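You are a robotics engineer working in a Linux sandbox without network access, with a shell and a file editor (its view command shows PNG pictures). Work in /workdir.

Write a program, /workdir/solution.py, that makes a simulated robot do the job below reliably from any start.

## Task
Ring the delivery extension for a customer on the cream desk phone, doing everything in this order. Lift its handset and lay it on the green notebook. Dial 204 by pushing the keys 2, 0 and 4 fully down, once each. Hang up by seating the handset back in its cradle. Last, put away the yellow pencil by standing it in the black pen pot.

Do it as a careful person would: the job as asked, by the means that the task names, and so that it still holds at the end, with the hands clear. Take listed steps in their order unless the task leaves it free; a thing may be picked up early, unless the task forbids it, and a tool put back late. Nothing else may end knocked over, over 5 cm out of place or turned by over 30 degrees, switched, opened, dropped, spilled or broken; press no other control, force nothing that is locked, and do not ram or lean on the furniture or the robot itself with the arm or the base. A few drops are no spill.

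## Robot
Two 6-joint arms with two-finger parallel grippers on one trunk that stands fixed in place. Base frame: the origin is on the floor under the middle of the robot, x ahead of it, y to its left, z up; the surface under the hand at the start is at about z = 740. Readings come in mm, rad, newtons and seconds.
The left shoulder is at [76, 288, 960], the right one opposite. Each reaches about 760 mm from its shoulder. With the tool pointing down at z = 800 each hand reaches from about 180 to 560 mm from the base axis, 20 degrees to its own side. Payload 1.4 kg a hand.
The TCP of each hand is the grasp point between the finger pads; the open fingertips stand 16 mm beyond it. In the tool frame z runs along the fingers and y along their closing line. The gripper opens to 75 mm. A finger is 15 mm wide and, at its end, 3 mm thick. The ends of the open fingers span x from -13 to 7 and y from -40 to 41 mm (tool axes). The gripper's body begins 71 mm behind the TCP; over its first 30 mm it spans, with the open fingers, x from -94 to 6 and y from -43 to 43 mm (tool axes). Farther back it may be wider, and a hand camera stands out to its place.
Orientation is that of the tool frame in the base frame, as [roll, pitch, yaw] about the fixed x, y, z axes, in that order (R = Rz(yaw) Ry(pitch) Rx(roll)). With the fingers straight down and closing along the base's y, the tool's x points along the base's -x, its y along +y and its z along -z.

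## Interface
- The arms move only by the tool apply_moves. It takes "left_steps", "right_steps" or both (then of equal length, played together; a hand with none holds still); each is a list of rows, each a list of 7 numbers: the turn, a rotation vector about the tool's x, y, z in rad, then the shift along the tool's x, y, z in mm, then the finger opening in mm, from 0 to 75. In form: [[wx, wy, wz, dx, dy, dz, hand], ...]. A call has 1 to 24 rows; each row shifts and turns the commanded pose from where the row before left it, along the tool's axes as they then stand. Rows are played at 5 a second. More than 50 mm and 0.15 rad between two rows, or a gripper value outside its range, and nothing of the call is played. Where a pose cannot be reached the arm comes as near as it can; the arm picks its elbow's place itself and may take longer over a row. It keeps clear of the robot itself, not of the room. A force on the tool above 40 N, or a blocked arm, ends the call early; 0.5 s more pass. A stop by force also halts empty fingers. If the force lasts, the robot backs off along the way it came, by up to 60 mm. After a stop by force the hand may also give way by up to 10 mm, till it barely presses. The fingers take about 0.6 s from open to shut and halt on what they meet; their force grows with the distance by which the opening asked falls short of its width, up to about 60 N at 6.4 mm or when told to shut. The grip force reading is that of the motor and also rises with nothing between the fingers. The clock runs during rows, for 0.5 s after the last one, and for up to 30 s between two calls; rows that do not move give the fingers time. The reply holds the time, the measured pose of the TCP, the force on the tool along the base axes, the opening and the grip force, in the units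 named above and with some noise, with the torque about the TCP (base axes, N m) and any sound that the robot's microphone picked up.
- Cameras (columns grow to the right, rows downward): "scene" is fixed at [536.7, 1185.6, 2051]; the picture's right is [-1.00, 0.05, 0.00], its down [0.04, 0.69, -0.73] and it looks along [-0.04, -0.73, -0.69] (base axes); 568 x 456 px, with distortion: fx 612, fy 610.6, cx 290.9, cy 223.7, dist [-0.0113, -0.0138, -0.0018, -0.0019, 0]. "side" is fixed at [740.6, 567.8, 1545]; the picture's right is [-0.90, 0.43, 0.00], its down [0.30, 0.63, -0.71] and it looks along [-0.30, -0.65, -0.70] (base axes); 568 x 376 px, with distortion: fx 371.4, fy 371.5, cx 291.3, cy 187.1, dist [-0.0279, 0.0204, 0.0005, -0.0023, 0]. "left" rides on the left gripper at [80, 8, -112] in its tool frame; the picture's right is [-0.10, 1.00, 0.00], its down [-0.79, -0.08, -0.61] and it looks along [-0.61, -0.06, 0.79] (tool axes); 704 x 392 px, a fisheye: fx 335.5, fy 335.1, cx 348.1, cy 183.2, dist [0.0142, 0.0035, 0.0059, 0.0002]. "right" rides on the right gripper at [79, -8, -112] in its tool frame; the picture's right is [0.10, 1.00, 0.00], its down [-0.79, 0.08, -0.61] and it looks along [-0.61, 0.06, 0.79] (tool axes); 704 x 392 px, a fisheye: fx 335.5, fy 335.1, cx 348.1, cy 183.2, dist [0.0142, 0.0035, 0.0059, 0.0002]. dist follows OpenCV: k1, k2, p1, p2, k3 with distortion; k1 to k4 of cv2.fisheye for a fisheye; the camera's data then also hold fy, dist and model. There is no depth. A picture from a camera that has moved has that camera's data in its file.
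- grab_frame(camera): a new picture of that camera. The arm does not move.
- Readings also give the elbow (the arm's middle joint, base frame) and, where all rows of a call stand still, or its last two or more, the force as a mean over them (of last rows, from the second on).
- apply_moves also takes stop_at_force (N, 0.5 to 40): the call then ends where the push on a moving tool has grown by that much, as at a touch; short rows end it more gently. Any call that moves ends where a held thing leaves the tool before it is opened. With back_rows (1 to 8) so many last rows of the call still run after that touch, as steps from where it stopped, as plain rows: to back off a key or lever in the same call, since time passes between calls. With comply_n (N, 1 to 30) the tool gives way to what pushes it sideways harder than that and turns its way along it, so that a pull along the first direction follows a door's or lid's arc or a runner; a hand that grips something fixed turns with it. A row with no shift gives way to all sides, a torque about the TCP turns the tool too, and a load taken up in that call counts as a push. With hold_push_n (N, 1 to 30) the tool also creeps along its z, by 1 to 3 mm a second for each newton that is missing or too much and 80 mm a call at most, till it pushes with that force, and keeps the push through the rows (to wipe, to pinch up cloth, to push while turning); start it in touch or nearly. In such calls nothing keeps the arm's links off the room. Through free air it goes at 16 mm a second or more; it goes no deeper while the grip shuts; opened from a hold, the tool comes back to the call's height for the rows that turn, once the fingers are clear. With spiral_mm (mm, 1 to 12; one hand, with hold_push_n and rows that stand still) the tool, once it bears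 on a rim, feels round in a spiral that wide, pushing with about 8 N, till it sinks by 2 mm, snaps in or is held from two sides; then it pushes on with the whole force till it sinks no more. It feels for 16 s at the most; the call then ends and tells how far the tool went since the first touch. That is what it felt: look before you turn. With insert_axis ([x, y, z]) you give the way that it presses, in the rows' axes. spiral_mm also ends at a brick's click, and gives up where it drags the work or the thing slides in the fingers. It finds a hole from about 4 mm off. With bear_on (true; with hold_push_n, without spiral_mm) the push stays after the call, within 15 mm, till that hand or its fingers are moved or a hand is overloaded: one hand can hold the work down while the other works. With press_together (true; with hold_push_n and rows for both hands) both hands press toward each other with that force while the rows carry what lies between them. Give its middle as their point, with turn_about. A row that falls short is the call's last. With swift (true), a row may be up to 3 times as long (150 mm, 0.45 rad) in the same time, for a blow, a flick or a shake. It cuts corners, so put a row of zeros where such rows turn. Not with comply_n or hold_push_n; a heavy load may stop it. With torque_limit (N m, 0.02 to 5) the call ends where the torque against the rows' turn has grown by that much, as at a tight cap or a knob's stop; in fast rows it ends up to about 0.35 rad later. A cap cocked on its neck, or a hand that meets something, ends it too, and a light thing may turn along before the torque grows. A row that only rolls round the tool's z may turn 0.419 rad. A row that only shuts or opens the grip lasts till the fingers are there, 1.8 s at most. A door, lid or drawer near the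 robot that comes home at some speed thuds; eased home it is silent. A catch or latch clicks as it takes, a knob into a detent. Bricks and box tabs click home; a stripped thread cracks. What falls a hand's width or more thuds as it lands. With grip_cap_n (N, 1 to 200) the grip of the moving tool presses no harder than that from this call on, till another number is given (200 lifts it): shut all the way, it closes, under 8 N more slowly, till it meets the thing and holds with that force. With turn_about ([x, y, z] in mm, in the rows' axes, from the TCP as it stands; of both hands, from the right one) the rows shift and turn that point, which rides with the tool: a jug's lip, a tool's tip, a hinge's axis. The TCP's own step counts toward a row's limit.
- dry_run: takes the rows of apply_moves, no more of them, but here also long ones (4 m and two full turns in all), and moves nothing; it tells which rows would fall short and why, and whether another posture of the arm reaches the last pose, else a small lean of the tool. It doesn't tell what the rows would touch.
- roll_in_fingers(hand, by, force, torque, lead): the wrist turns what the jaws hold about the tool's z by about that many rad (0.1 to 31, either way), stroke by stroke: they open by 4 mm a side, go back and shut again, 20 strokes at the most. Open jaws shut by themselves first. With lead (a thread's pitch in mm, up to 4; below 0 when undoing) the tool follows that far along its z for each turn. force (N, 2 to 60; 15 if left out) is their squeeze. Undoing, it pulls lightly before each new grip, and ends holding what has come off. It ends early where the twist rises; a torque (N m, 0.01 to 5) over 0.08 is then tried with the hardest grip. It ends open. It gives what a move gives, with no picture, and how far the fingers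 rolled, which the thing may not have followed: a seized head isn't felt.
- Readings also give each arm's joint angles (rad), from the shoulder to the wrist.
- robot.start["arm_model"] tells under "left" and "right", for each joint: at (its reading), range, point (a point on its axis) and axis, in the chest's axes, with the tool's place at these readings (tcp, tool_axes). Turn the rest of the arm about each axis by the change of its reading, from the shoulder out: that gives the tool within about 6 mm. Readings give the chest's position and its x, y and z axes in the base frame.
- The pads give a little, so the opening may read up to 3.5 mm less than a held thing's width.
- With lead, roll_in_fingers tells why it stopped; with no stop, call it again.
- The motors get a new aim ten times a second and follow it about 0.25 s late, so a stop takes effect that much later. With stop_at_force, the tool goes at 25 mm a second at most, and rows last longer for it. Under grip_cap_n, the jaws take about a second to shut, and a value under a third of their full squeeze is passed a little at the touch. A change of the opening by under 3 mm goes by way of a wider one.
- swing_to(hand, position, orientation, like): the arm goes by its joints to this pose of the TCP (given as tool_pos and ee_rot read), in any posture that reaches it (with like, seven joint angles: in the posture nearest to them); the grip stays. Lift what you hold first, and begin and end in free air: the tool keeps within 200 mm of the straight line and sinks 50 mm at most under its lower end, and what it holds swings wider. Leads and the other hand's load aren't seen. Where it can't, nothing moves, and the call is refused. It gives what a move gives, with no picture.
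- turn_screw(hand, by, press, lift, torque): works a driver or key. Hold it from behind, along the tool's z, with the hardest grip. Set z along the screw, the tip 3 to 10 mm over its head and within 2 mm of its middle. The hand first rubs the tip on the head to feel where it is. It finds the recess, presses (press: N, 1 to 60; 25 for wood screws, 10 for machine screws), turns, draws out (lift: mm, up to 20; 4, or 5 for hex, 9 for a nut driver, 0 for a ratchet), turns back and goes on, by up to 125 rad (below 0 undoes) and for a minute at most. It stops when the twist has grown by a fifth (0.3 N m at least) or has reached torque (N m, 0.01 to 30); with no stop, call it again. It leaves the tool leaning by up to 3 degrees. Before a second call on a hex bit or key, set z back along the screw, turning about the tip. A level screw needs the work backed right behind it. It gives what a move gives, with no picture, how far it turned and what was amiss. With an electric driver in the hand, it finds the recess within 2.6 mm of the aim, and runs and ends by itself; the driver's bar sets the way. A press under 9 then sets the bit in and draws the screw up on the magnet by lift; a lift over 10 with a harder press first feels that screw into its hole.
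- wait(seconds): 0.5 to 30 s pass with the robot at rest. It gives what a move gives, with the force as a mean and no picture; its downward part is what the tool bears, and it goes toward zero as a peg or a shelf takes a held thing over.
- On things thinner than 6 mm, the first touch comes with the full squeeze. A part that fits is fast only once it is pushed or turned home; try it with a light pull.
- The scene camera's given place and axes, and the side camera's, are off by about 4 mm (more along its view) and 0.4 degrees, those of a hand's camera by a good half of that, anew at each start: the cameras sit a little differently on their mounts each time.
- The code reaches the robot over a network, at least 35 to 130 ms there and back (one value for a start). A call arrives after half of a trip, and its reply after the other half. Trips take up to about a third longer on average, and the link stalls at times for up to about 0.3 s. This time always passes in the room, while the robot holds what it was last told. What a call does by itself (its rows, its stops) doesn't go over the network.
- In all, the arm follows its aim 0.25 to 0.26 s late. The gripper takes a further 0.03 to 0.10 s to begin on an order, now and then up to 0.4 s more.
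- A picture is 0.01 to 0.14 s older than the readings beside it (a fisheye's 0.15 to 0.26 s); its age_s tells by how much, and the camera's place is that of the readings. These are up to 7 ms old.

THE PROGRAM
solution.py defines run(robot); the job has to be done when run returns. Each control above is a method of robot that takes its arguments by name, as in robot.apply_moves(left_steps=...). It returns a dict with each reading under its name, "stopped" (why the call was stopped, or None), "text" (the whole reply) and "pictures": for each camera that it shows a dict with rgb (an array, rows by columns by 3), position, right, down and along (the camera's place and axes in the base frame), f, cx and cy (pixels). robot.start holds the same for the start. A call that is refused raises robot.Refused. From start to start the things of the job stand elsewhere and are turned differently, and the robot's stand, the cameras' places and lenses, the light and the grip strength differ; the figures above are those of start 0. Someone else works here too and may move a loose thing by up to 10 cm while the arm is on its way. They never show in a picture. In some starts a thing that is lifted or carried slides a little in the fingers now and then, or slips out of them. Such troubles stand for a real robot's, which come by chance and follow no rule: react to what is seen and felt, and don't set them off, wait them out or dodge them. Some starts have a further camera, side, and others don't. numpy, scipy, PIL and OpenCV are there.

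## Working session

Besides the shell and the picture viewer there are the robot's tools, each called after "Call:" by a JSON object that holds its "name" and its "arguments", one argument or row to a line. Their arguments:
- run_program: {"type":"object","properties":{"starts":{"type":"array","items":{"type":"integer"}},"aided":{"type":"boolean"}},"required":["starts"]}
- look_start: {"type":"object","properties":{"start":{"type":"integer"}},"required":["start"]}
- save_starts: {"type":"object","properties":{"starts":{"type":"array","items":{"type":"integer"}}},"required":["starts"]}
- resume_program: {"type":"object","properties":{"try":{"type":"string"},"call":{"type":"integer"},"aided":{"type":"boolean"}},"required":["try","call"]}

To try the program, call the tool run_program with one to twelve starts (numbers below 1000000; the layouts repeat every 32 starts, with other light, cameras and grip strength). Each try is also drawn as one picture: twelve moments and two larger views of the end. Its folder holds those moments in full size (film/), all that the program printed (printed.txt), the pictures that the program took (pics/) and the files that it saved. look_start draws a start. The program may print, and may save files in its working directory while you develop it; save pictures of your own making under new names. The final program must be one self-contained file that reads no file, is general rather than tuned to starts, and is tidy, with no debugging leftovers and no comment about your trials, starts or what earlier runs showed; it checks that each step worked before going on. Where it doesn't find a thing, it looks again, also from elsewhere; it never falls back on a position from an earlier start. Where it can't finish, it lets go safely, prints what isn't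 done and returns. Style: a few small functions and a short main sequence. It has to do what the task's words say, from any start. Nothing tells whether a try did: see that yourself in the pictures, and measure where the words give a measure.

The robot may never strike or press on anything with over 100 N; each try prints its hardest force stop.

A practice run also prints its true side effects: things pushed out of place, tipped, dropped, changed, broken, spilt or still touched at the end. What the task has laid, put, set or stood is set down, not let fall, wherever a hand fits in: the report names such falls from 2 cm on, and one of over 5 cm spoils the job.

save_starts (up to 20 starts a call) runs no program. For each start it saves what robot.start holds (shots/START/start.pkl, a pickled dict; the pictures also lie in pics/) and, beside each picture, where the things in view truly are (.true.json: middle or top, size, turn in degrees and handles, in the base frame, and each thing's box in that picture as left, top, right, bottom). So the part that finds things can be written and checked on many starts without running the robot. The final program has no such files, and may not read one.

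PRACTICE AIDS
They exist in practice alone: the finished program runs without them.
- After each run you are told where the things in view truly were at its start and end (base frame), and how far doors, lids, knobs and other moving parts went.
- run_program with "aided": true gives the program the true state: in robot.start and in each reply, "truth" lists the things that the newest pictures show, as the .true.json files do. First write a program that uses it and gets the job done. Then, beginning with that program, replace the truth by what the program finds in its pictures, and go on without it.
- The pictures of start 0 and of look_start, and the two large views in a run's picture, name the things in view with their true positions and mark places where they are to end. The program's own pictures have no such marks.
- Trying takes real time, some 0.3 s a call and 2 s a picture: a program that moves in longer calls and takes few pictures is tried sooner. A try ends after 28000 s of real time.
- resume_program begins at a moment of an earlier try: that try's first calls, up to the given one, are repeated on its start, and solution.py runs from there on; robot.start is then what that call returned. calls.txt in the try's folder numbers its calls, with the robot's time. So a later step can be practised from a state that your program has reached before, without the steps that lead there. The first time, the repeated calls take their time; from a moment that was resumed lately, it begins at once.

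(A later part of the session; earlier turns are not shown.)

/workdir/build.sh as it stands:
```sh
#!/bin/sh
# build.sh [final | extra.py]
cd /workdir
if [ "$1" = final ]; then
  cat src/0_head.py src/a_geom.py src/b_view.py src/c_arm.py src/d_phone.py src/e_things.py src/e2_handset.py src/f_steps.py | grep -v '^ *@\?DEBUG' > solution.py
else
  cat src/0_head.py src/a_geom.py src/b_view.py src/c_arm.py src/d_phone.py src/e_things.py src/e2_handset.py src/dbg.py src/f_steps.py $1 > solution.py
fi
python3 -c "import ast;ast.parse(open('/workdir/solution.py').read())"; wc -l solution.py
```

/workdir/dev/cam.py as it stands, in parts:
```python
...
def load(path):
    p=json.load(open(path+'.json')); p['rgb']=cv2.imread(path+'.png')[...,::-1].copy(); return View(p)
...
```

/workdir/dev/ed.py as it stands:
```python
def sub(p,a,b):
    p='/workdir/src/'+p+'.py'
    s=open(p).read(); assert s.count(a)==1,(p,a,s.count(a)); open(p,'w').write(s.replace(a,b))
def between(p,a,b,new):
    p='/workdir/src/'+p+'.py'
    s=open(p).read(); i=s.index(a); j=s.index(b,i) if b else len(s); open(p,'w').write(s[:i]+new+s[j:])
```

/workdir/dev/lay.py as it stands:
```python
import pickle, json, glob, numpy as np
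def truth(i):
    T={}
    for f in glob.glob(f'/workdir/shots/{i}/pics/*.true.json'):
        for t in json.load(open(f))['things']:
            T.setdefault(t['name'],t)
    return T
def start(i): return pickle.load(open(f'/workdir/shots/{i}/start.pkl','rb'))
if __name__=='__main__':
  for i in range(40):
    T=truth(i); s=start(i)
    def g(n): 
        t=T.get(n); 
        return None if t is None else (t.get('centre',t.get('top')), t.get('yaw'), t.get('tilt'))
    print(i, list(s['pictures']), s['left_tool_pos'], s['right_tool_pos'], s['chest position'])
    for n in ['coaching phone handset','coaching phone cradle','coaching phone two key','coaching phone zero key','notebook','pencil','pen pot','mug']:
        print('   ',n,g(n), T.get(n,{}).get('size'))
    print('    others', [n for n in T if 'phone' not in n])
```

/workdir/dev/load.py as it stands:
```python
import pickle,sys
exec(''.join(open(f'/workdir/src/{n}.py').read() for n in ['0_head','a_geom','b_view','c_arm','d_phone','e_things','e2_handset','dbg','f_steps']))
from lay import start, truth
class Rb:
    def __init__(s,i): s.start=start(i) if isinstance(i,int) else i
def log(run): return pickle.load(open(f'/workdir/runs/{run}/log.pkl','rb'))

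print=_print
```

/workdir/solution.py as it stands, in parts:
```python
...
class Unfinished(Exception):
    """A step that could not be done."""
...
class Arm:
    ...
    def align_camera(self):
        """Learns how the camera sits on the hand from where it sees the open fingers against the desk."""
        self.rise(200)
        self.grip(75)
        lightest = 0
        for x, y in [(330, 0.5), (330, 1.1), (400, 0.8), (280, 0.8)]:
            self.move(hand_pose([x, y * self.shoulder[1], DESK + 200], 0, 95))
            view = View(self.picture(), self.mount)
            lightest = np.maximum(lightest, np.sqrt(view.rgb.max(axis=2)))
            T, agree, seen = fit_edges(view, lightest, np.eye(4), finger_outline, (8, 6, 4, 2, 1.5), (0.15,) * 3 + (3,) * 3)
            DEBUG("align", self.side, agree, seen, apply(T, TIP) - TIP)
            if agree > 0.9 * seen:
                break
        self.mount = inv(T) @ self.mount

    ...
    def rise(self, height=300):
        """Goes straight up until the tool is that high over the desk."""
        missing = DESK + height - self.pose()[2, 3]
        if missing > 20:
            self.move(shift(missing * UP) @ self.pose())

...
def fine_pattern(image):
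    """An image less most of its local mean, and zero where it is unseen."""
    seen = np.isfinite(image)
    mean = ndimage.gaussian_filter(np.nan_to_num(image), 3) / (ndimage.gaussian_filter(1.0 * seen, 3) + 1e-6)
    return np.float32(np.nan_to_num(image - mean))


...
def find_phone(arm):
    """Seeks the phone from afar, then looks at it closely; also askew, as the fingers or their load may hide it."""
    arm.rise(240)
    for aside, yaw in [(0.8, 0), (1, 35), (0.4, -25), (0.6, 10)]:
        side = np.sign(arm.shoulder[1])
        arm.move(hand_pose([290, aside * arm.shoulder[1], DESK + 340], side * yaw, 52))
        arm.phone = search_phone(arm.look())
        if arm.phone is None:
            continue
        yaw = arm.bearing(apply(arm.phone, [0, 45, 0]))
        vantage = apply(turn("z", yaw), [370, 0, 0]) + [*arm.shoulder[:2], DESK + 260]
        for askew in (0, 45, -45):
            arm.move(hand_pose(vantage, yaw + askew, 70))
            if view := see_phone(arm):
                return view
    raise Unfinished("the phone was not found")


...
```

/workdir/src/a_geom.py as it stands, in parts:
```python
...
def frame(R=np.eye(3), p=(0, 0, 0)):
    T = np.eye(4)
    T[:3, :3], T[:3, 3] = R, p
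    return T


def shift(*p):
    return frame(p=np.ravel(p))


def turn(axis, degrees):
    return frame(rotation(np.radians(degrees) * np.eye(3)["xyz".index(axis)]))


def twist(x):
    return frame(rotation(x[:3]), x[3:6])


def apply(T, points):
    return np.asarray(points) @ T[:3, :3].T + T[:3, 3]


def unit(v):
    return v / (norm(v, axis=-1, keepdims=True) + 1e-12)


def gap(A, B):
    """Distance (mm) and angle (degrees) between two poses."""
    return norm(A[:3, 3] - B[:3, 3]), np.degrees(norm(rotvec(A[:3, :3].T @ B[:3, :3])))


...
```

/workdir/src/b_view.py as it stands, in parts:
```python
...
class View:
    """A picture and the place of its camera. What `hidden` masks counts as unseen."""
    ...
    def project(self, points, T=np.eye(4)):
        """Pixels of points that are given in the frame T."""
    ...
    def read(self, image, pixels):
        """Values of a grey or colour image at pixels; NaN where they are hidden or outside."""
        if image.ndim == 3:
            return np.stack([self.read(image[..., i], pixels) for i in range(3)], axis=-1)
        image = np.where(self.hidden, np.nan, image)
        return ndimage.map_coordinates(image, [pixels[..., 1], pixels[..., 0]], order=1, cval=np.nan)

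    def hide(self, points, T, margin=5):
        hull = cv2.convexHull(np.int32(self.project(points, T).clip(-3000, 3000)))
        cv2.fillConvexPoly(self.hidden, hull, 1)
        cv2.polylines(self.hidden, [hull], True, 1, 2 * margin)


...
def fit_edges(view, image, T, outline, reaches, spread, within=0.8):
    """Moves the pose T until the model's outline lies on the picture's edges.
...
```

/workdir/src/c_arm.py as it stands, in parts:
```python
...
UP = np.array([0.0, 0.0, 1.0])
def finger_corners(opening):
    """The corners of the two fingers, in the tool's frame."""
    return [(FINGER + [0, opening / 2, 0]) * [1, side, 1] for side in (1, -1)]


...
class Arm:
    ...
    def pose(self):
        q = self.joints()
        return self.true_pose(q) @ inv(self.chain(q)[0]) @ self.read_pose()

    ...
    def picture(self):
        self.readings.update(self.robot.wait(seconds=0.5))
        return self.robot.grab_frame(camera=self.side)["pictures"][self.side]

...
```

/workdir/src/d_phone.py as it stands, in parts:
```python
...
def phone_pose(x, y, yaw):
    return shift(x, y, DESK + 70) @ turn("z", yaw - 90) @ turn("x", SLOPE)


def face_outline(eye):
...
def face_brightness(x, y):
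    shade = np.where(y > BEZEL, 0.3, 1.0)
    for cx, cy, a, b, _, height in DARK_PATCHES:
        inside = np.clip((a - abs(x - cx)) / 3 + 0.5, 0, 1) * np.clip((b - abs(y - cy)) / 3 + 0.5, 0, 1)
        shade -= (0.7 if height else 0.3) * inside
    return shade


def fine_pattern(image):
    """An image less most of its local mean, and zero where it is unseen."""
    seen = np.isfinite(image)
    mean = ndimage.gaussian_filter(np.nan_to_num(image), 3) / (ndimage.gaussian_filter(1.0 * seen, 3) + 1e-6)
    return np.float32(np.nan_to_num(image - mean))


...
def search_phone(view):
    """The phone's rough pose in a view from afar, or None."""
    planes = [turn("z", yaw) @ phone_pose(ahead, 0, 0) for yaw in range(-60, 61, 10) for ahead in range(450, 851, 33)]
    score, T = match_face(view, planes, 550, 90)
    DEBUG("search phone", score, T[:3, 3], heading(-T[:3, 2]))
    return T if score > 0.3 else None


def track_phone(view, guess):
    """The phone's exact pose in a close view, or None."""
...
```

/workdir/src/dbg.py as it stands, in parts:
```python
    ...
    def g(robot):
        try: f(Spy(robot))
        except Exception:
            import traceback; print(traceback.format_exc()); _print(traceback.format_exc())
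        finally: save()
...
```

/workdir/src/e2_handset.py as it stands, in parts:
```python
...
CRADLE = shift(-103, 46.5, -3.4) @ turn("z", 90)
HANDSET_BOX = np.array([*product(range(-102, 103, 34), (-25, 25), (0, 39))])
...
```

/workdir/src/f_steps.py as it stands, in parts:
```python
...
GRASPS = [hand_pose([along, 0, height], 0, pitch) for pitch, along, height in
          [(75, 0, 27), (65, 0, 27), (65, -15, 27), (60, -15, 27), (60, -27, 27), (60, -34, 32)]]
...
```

```bash
cd /workdir; sed -E 's/^(-?[0-9]+\.[0-9] )+//' runs/040_start255/debug.txt | sed -n '/hang_up/,/stow/p' | grep -v "held\|offs" | cut -c1-150; cd dev; python3 - <<'E'
exec(open('load.py').read())
import json
from PIL import Image
j=json.load(open('/workdir/runs/039_start246/pics/400_right.json')); print({k:v for k,v in j.items() if k not in('dist',)})
im=np.array(Image.open('/workdir/runs/039_start246/pics/400_right.png').convert('RGB'))
j['rgb']=im; v=View(j)
ax=np.array([np.cos(np.radians(-28)),np.sin(np.radians(-28)),0]); m=np.array([463,-236,831.])
for lean in (17,45):
    d=ax*np.sin(np.radians(lean))+UP*np.cos(np.radians(lean)); print(lean,'eraser px',v.project(m+88*d),'middle',v.project(m))
pot=shift(436,-220,740)@turn('z',152); print('rim corners',v.project(np.array([(39,39,92),(39,-39,92),(-39,-39,92),(-39,39,92.)]),pot))
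cv2.imwrite('g.png',cv2.resize(im[20:240,260:440,::-1],None,fx=3,fy=3,interpolation=cv2.INTER_CUBIC))
E
```

```text
[173] ===== hang_up
[177] under green notebook 0.62 ([408.0, 213.0], 132) ([415.0, 222.0, 746.0], -136.0, 0)
[177] on notebook? handset 0.81 [409.1 201.5 753.1] -32 -1 err [ 7.9 -8.4  0.6 -1.   0.8 -1.7]
[177] place notebook
[182] near handset 0.77 [402.6 212.8 753.6] -32 2 err [-4.6 -2.3  1.1  0.1 -1.9 -1.7]
[185] near handset 0.76 [400.  214.6 752.3] -31 3 err [-8.1 -1.9 -0.2 -0.4 -2.7 -1.5]
[189] take 41.4
[194] let go at [578.4  90.3 880.7]
[200] under green notebook 0.3 ([278.0, 61.0], 12) ([415.0, 222.0, 746.0], -136.0, 0)
[200] on notebook? handset 0.34 [581.4  92.5 753. ] -10 0 err [ 92.  -19.1  -3.5   0.7   5.1  10.9]
[209] search handset 0.72 [509.  133.5 744.9] 158 12 err [ 15.   -6.7  -5.5  26.7   0.2 176.8]
[212] under green notebook 0.56 ([410.0, 213.0], 132) ([415.0, 222.0, 746.0], -136.0, 0)
[212] on notebook? handset 0.49 [509.7 135.4 753.1] -21 0 err [ 9.9 -5.2  3.7  1.1  4.9 -0.4]
[212] place astray
[212] display 1.0
[215] overview green notebook 0.76 ([417.0, 218.0], 135) ([415.0, 222.0, 746.0], -136.0, 0)
[218] inspect green notebook 0.83 ([407.0, 214.0], 132) ([415.0, 222.0, 746.0], -136.0, 0)
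[219] odd grasp [[0.26, 0.0, -0.97], [0.0, 0.0, 27.0]]
[227] near handset 0.82 [508.2 137.8 743.9] -23 -10 err [11.8 -3.6 -6.1  0.9 15.4 -2.1]
[231] near handset 0.75 [510.  137.7 743. ] -24 -10 err [13.2 -2.2 -7.  -0.7 14.9 -2.4]
[236] take 41.4
[259] touch [1.2 0.1 1.9]
[263] let go at [408.1 214.4 755.4]
[269] under green notebook 0.61 ([409.0, 214.0], 132) ([415.0, 222.0, 746.0], -136.0, 0)
[269] on notebook? handset 0.81 [399.9 210.9 753.1] -31 0 err [ 7.2 -6.2  0.6 -0.7  0.3 -1.4]
[269] place notebook
[275] near handset 0.73 [405.9 210.7 754.9] -31 3 err [11.1 -3.1  2.4 -0.9 -2.7 -1.3]
[281] near handset 0.74 [407.1 212.7 753. ] -31 1 err [12.1 -1.3  0.5  0.1 -0.6 -1.1]
[287] take 41.4
[294] track False 147 147
[296] hold 0.78 tip 2.0 sunk 3.0
[299] track False 165 169
[314] track False 196 204
[314] touch [15.2  1.5  1.9] yaw 3
[317] slide [13.9  1.4  3.6]
[321]   ! 366.8 None ['heard: click']
[321] let go at [710.1  40.2 865.7]
[327] track False 215 219
[327] seated? True 0.81 0.22 rough 0.82 [np.float64(0.81), np.float64(0.51)]
[327] seat handset 0.81 [698.   38.  843.3] -1 50 err [ 1.2 -2.6 -1.7 -0.8 -0.  -0.7]
[328] display -0.14
[328] text height 12.07
[328] ===== stow_pencil
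{'position': [263.2, -273.9, 1110.2], 'right': [-0.3266, 0.945, -0.0196], 'down': [0.6723, 0.2469, 0.6979], 'along': [0.6643, 0.2148, -0.7159], 'f': 335.5, 'cx': 348.1, 'cy': 183.2, 'fy': 335.1, 'model': 'fisheye', 'age_s': 0.206}
17 eraser px [297.6 205.7] middle [324.7 133.3]
45 eraser px [276.6 205.4] middle [324.7 133.3]
rim corners [[350.3  66.4]
 [403.6 120.3]
 [346.2 160. ]
 [292.4 115.8]]
```

View /workdir/dev/g.png

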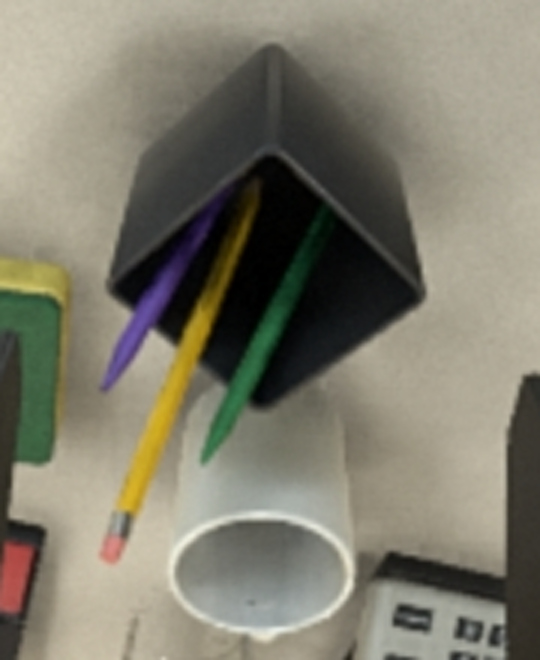

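```bash
cd /workdir/dev; cat > tk.py <<'E'
exec(open('load.py').read())
import json,glob
from PIL import Image
def DEBUG(*a): print('   ',*a)
def view(run,n):
    f=glob.glob(f'/workdir/runs/{run}/pics/{n:03d}_*.png')[0]; j=json.load(open(f[:-3]+'json')); j['rgb']=np.array(Image.open(f).convert('RGB')); return View(j)
mount=frame(Rotation.from_matrix(np.array([[-0.10,1,0],[-0.79,-0.08,-0.61],[-0.61,-0.06,0.79]]).T).as_matrix(),[80,8,-112])
def masked(v,grasp):
    tool=v.pose@inv(mount)
    for corners in [*finger_corners(41.4), apply(inv(grasp),HANDSET_BOX)]:
        for i in range(0,len(corners)-4,4): v.hide(corners[i:i+8],tool)
    v.hidden[int(v.project(np.array([7.0,0,-58]),tool)[1]):]=1
    return v
if __name__=='__main__':
    P=phone_pose(665,-64,0); tiles=[]
    for n in (244,253,263,266,285,303):
        v=masked(view('039_start255',n),GRASPS[0]); print(n)
        T=track_phone(v,P)
        if T is not None: P=T
        T,a,s=fit_edges(v,v.light,P,face_outline,(4,4,3,2,1.5),(8,8,8,20,20,20)); print('  refit',a,s,(inv(T@CRADLE)@v.pose@inv(mount)@inv(GRASPS[0]))[:3,3])
        im=v.picture['rgb'][:,:,::-1].copy(); im[v.hidden>0]//=2
        im=cv2.resize(im[:200,60:340],None,fx=2,fy=2)
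        for p in v.project(face_outline(apply(inv(T),v.pose[:3,3]))[0],T): cv2.circle(im,(int(2*(p[0]-60)+.5),int(2*p[1]+.5)),1,(0,0,255),-1)
        tiles.append(im)
    cv2.imwrite('g.png',np.vstack([np.hstack(tiles[:3]),np.hstack(tiles[3:])]))
E
python3 tk.py
```

```text
244
    track False 73 166
    track True 149 150
  refit 149 150 [ 9.5  4.3 53.3]
253
    track False 196 208
  refit 196 208 [10.5  4.2 15. ]
263
    track False 192 207
  refit 192 207 [15.4  3.1  6.3]
266
    track False 85 148
    track True 74 259
  refit 85 148 [13.8 -1.4 43.9]
285
    track False 150 152
  refit 150 152 [ 7.4 -5.8 44.2]
303
    track False 147 150
  refit 147 150 [ 9.5 -5.2 43.4]
```

View /workdir/dev/g.png

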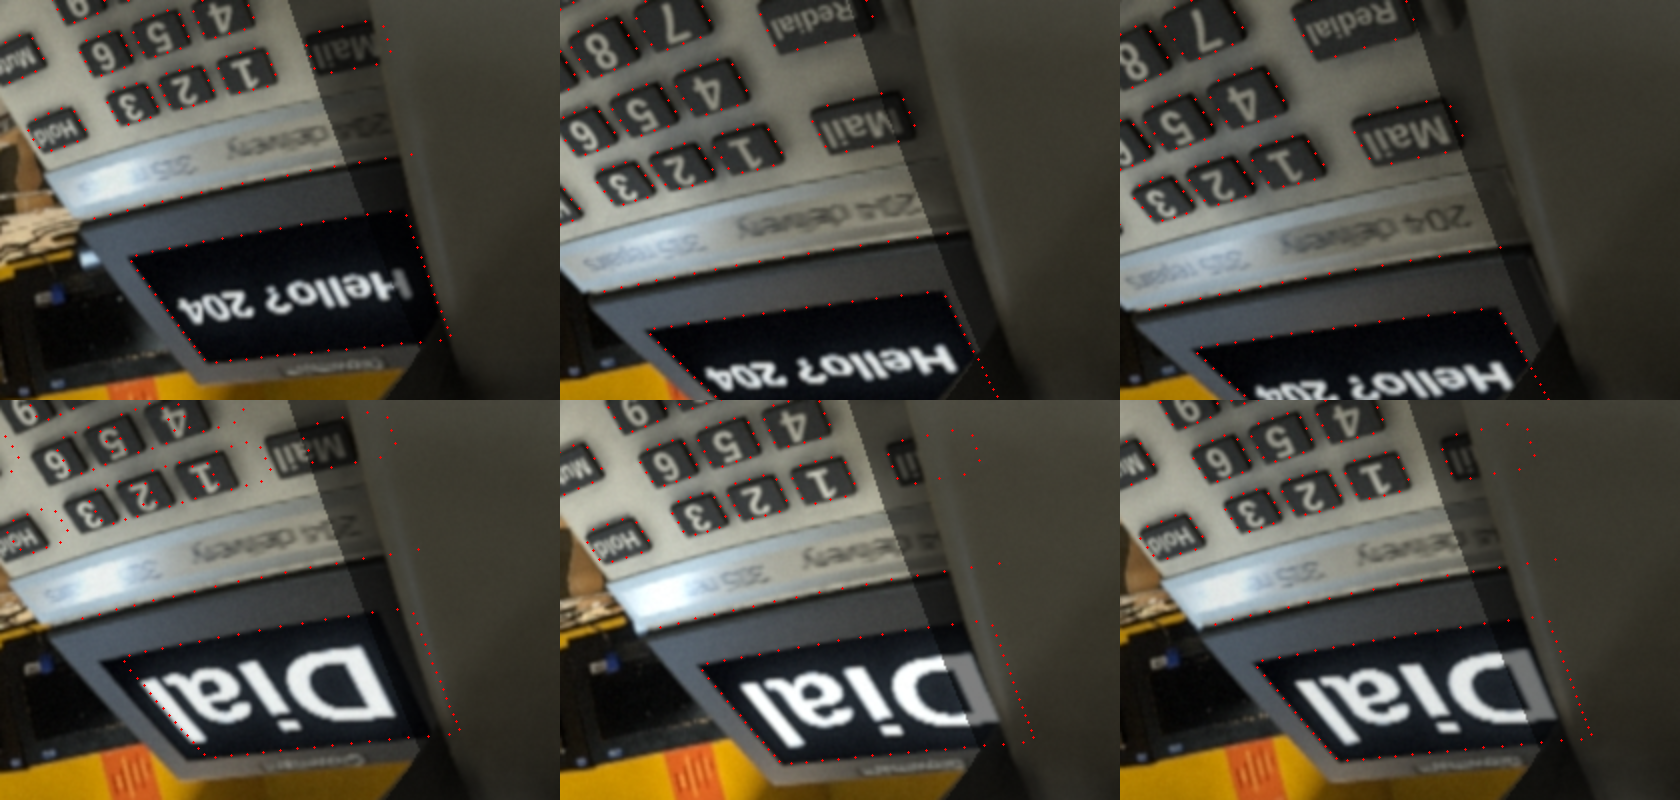

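```bash
cd /workdir/dev; nproc; cat > tk2.py <<'E'
exec(open('tk.py').read().split("if __name__")[0])
def DEBUG(*a): pass
S=[]
for run in sorted(glob.glob('/workdir/runs/024_*')+glob.glob('/workdir/runs/036_*')+glob.glob('/workdir/runs/040_*')+glob.glob('/workdir/runs/022_*'))[::2]:
    L=pickle.load(open(run+'/log.pkl','rb'))
    for e in L['views']:
        if e['phone'] is None: continue
        v=View(e['picture'],e['pose']); v.hidden=e['hidden']
        T,a,s=fit_edges(v,v.light,e['phone'],face_outline,(2,1.5),(8,8,8,20,20,20))
        if a>=max(80,0.85*s) and gap(T,e['phone'])[0]<2:
            d=norm(v.pose[:3,3]-T[:3,3]); kind='held' if 36<e['opening']<50 else 'shut' if e['opening']<5 else 'far' if d>280 else 'open'
            S.append((run[-3:],e['n'],kind,{k:x for k,x in e['picture'].items()},e['pose'],e['hidden'],T))
P=phone_pose(665,-64,0)
for n in (244,253,263,285,303,266):
    v=masked(view('039_start255',n),GRASPS[0])
    for dx in (0,8,-8):
        T=track_phone(v,P@shift(dx,0,0))
        if T is not None: P=T; S.append(('255',n,'dial' if n>264 else 'held',v.picture,v.pose,v.hidden,T)); break
pickle.dump(S,open('track.pkl','wb'))
from collections import Counter; print(Counter(s[2] for s in S))
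E
time python3 tk2.py
cat > tk3.py <<'E'
import os; os.environ['OMP_NUM_THREADS']='1'; os.environ['OPENBLAS_NUM_THREADS']='1'
exec(open('load.py').read())
cv2.setNumThreads(1)
def DEBUG(*a): pass
if len(sys.argv)>1: exec(open(sys.argv[1]).read())
S=pickle.load(open('track.pkl','rb'))
from collections import defaultdict
from multiprocessing import Pool
import time
by=defaultdict(list)
for i,s in enumerate(S): by[s[2]].append(i)
jobs=[(i,k) for kind,I in by.items() for k,i in enumerate((I*30)[:30] if kind=='dial' else I[::max(1,len(I)//50)][:50])]
def one(j):
    i,k=j; r,n,kind,pic,pose,hid,T=S[i]; v=View(pic,pose); v.hidden=hid; g=np.random.default_rng(i*100+k)
    G=T@twist(np.r_[np.radians(g.normal(0,1.2,3)),unit(g.normal(size=3))*g.uniform(6,30)])
    t=time.time(); F=track_phone(v,G)
    return kind,('lost' if F is None else 'ok' if gap(F,T)[0]<4 else 'WRONG'),time.time()-t,r,n
with Pool(os.cpu_count()) as p: R=p.map(one,jobs)
from collections import Counter
print(sorted(Counter((k,o) for k,o,*_ in R).items()),'time %.2f'%np.mean([r[2] for r in R])); print([(k,o,r,n) for k,o,t,r,n in R if o!='ok' and k!='dial'][:14])
E
time python3 tk3.py
```

```text
2
Counter({'shut': 112, 'held': 84, 'open': 78, 'far': 34, 'dial': 3})
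[(('dial', 'lost'), 25), (('dial', 'ok'), 5), (('far', 'ok'), 34), (('held', 'lost'), 14), (('held', 'ok'), 36), (('open', 'lost'), 6), (('open', 'ok'), 44), (('shut', 'ok'), 50)] time 0.22
[('open', 'lost', '238', 63), ('open', 'lost', '238', 253), ('open', 'lost', '238', 256), ('open', 'lost', '238', 263), ('open', 'lost', '240', 56), ('open', 'lost', '242', 52), ('held', 'lost', '226', 196), ('held', 'lost', '226', 205), ('held', 'lost', '234', 212), ('held', 'lost', '236', 233), ('held', 'lost', '238', 317), ('held', 'lost', '238', 319), ('held', 'lost', '238', 336), ('held', 'lost', '240', 218)]
real	0m16.297s
user	0m14.698s
sys	0m1.450s

real	0m26.011s
user	0m47.082s
sys	0m0.721s
```

```bash
cd /workdir/dev; cat > v1.py <<'E'
MASK=int(os.environ.get('MASK',1)); TANH=float(os.environ.get('TANH',0)); K=int(os.environ.get('K',1)); BLUR=float(os.environ.get('BLUR',1)); RNG=int(os.environ.get('RNG',90))
def match_face(view, planes, across, along, cell=3):
    i, j = int(across / cell), int(along / cell)
    x, y = np.meshgrid(np.arange(-22 - i, 23 + i) * cell, np.arange(-16 - j, 50 + j) * cell)
    a,b=x[j:-j, i:-i], y[j:-j, i:-i]
    weights=np.float32((abs(a-2)>50)|(abs(b-107)>24)) if MASK else np.ones(a.shape,np.float32)
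    pattern = fine_pattern(face_brightness(a,b))*weights
    image, trials = cv2.GaussianBlur(view.light, (0, 0), BLUR), []
    for T in planes:
        flat = fine_pattern(view.read(image, view.project(np.dstack([x, y, 0 * x]), T)))
        if TANH: flat=np.tanh(flat/TANH)*TANH
        energy = cv2.matchTemplate(flat**2 + 0.2, weights, cv2.TM_CCORR)
        _, score, _, at = cv2.minMaxLoc(cv2.matchTemplate(flat, pattern, cv2.TM_CCORR) / np.sqrt(energy) / norm(pattern))
        trials.append((score, T @ shift((at[0] - i) * cell, (at[1] - j) * cell, 0)))
    return sorted(trials, key=lambda trial: -trial[0])
def track_phone(view, guess):
    def fit(T):
        T, agree, seen = fit_edges(view, view.light, T, face_outline, (4, 4, 3, 2, 1.5), (8, 8, 8, 20, 20, 20))
        return agree/max(80,seen), T
    score,T=fit(guess)
    if score<0.75:
        planes = [guess @ turn("z", roll) @ shift(0, 0, depth) for roll in (-5, 0, 5) for depth in range(-60, 61, 10)]
        starts=[]
        for _,T in match_face(view, planes, RNG, RNG):
            if all(gap(T,o)[0]>12 for o in starts): starts.append(T)
        score,T=max(map(fit,starts[:K]),key=lambda f:f[0])
    return T if score>=0.75 else None
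E
for e in "MASK=1" "MASK=1 TANH=1" "MASK=0 TANH=1" "MASK=1 K=4"; do echo $e; env $e python3 tk3.py v1.py | head -1; done
```

```text
MASK=1
[(('dial', 'lost'), 1), (('dial', 'ok'), 29), (('far', 'ok'), 34), (('held', 'lost'), 4), (('held', 'ok'), 46), (('open', 'lost'), 3), (('open', 'ok'), 47), (('shut', 'ok'), 50)] time 0.23
MASK=1 TANH=1
[(('dial', 'ok'), 30), (('far', 'ok'), 34), (('held', 'lost'), 2), (('held', 'ok'), 48), (('open', 'lost'), 2), (('open', 'ok'), 48), (('shut', 'ok'), 50)] time 0.22
MASK=0 TANH=1
[(('dial', 'lost'), 4), (('dial', 'ok'), 26), (('far', 'ok'), 34), (('held', 'lost'), 1), (('held', 'ok'), 49), (('open', 'lost'), 3), (('open', 'ok'), 47), (('shut', 'ok'), 50)] time 0.22
MASK=1 K=4
[(('dial', 'ok'), 30), (('far', 'ok'), 34), (('held', 'lost'), 3), (('held', 'ok'), 47), (('open', 'lost'), 1), (('open', 'ok'), 49), (('shut', 'ok'), 50)] time 0.41
```

```bash
cd /workdir/dev; for e in "MASK=1 TANH=1 K=3" "MASK=1 TANH=1 BLUR=2" "MASK=1 TANH=0.6" "MASK=1 TANH=1 K=4 BLUR=2"; do echo $e; env $e python3 tk3.py v1.py; done
```

```text
MASK=1 TANH=1 K=3
[(('dial', 'ok'), 30), (('far', 'ok'), 34), (('held', 'lost'), 2), (('held', 'ok'), 48), (('open', 'ok'), 50), (('shut', 'ok'), 50)] time 0.33
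[('held', 'lost', '238', 336), ('held', 'lost', '240', 218)]
MASK=1 TANH=1 BLUR=2
[(('dial', 'ok'), 30), (('far', 'ok'), 34), (('held', 'lost'), 4), (('held', 'ok'), 46), (('open', 'lost'), 2), (('open', 'ok'), 48), (('shut', 'ok'), 50)] time 0.20
[('open', 'lost', '238', 63), ('open', 'lost', '242', 52), ('held', 'lost', '234', 212), ('held', 'lost', '238', 336), ('held', 'lost', '240', 218), ('held', 'lost', '242', 183)]
MASK=1 TANH=0.6
[(('dial', 'ok'), 30), (('far', 'ok'), 34), (('held', 'lost'), 1), (('held', 'ok'), 49), (('open', 'lost'), 2), (('open', 'ok'), 48), (('shut', 'ok'), 50)] time 0.21
[('open', 'lost', '238', 63), ('open', 'lost', '242', 52), ('held', 'lost', '240', 218)]
MASK=1 TANH=1 K=4 BLUR=2
[(('dial', 'ok'), 30), (('far', 'ok'), 34), (('held', 'lost'), 1), (('held', 'ok'), 49), (('open', 'lost'), 1), (('open', 'ok'), 49), (('shut', 'ok'), 50)] time 0.43
[('open', 'lost', '242', 52), ('held', 'lost', '240', 218)]
```

```bash
cd /workdir; python3 - <<'E'
import sys; sys.path.insert(0,'dev')
from ed import *
between('d_phone','def match_face(','def search_phone(','''def match_face(view, planes, across, along, cell=3):
    """The place in one of the planes that looks most like the phone's face: how much so, and its pose."""
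    i, j = int(across / cell), int(along / cell)
    x, y = np.meshgrid(np.arange(-22 - i, 23 + i) * cell, np.arange(-16 - j, 50 + j) * cell)
    a, b = x[j:-j, i:-i], y[j:-j, i:-i]
    unlettered = np.float32((abs(a - 2) > 50) | (abs(b - 107) > 24))
    pattern = fine_pattern(face_brightness(a, b)) * unlettered
    image, trials = cv2.GaussianBlur(view.light, (0, 0), 1.0), []
    for T in planes:
        flat = np.tanh(fine_pattern(view.read(image, view.project(np.dstack([x, y, 0 * x]), T))) / 0.6)
        energy = cv2.matchTemplate(flat**2 + 0.55, unlettered, cv2.TM_CCORR)
        _, score, _, at = cv2.minMaxLoc(cv2.matchTemplate(flat, pattern, cv2.TM_CCORR) / np.sqrt(energy) / norm(pattern))
        trials.append((score, T @ shift((at[0] - i) * cell, (at[1] - j) * cell, 0)))
    return max(trials, key=lambda trial: trial[0])


''')
E
cd dev; python3 tk3.py; cat > tk4.py <<'E'
import os; os.environ['OMP_NUM_THREADS']='1'; os.environ['OPENBLAS_NUM_THREADS']='1'
exec(open('load.py').read())
import re,glob
cv2.setNumThreads(1)
def DEBUG(*a): STATE['last']=a
def one(run):
    L=pickle.load(open(run+'/log.pkl','rb')); out=[]
    for m in re.finditer(r'\[(\d+)\] search phone (\S+) \[([^\]]*)\]',open(run+'/debug.txt').read()):
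        e=[e for e in L['views'] if e['n']==int(m[1])]
        if not e: continue
        e=e[0]; v=View(e['picture'],e['pose']); v.hidden=e['hidden']; search_phone(v); _,s,p,h=STATE['last']
        out.append((run[-3:],float(m[2]),round(s,2),round(norm(p-np.array(m[3].split(),float))),round(h)))
    return out
from multiprocessing import Pool
runs=[r for k in ('024','036','022','018') for r in sorted(glob.glob(f'/workdir/runs/{k}_*'))]
with Pool(2) as p: R=sum(p.map(one,runs),[])
A=np.array([r[1:] for r in R]); np.set_printoptions(precision=2); print(len(A),*[np.percentile(A,q,axis=0) for q in (0,10,50,90,100)],sep='\n'); print([r for r in R if r[3]>45 or r[2]<0.36])
E
python3 tk4.py; cd ..; for r in runs/0{18,19,20,21,22,23,24,36,40}_*; do grep -h "touch.*yaw" $r/debug.txt 2>/dev/null | sed -E 's/.*touch \[ *([^]]*)\] yaw (.*)/\1/' | awk -v r=${r##*start} '{printf "%s(%s) ", $3,$2} END{if(NR>1)printf "<"r"> "}'; done; echo
```

```text
[(('dial', 'ok'), 30), (('far', 'ok'), 34), (('held', 'lost'), 1), (('held', 'ok'), 49), (('open', 'lost'), 2), (('open', 'ok'), 48), (('shut', 'ok'), 50)] time 0.21
[('open', 'lost', '238', 63), ('open', 'lost', '242', 52), ('held', 'lost', '240', 218)]
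75
[  0.3    0.29   0.   -10.  ]
[  0.42   0.45   0.   -10.  ]
[0.47 0.49 0.   0.  ]
[ 0.54  0.53 19.8   0.  ]
[ 0.59  0.56 29.   50.  ]
[('242', 0.3, 0.29, 0, 0)]
2.7(-3.4) 17.(-1.4) 19.(1.3) 22.(-0.1) <132> 7.3(1.4) 8.(-1.6) 9.2(1.) <136> 8.4(-0.3) 1.8(-1.1) 3.3(-1.5) 8.6(-0.8) 1.(0.8) 2.5(1.5) 0.1(-0.2) 0.9(-3.4) 3.4(2.5) 12.6(1.4) 1.6(3.1) <132> 1.2(-0.5) 1.2(-1.3) 1.6(0.2) 2.3(-1.) -0.4(1.8) 1.(-0.5) 1.6(-1.2) 0.5(-0.2) 0.8(1.) 0.5(1.6) 0.1(-0.3) 1.2(0.4) 1.2(2.1) 1.3(2.1) -0.4(0.6) 0.(-0.8) 0.3(-0.) -0.5(1.1) -1.6(0.2) 1.2(1.6) 1.3(-2.2) 1.6(-0.1) 0.3(-3.6) -0.3(-4.) 2.1(0.6) <238> 0.8(1.7) 0.8(-2.8) 4.5(0.1) -0.8(0.4) 0.8(-1.3) 5.1(-0.7) <242> 0.8(-0.4) -1.5(-1.2) 0.6(-0.4) 0.1(-0.1) -1.7(0.1) <229> 3.4(2.5) 6.3(-2.2) 11.9(5.1) 0.9(-2.) <7> 0.3(-2.) 1.9(1.5) 
```

```bash
cd /workdir; python3 - <<'E'
import sys,re; sys.path.insert(0,'dev')
from ed import *
sub('d_phone','''    arm.rise(240)
    for aside, yaw in [(0.8, 0), (1, 35), (0.4, -25), (0.6, 10)]:
        side = np.sign(arm.shoulder[1])
''','''    last, side = arm.phone, np.sign(arm.shoulder[1])
    arm.rise(240)
    for aside, yaw in [(0.8, 0), (1, 35), (0.4, -25), (0.6, 10)]:
''')
sub('d_phone','''    raise Unfinished("the phone was not found")''','''    arm.phone = last
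    raise Unfinished("the phone was not found")''')
sub('d_phone','''        _, score, _, at = cv2.minMaxLoc(cv2.matchTemplate(flat, pattern, cv2.TM_CCORR) / np.sqrt(energy) / norm(pattern))
        trials.append((score, T''','''        _, score, _, at = cv2.minMaxLoc(cv2.matchTemplate(flat, pattern, cv2.TM_CCORR) / np.sqrt(energy))
        trials.append((score / norm(pattern), T''')
sub('d_phone','"""An image less most of its local mean','"""An image less its local mean')
sub('c_arm','''        lightest = 0
''','''        lightest, spread = 0, (0.15, 0.15, 0.15, 3, 3, 3)
''')
sub('c_arm','(0.15,) * 3 + (3,) * 3)','spread)')
for f in ('d_phone','e2_handset'):
    p=f'src/{f}.py'; s=open(p).read(); s=re.sub(r'\btrials\b','matches',s); s=re.sub(r'\btrial\b','match',s); open(p,'w').write(s)
E
./build.sh final; awk 'length>120{print FILENAME": "FNR": "$0}' solution.py; grep -n "^$" -c solution.py; cd dev; python3 tk3.py | head -1
```

```text
1161 solution.py
232
[(('dial', 'ok'), 30), (('far', 'ok'), 34), (('held', 'lost'), 1), (('held', 'ok'), 49), (('open', 'lost'), 2), (('open', 'ok'), 48), (('shut', 'ok'), 50)] time 0.20
```

```bash
cd /workdir; cp -r src dev/src_v7; cp solution.py dev/final_v7.py
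```

```text
(no output)
```

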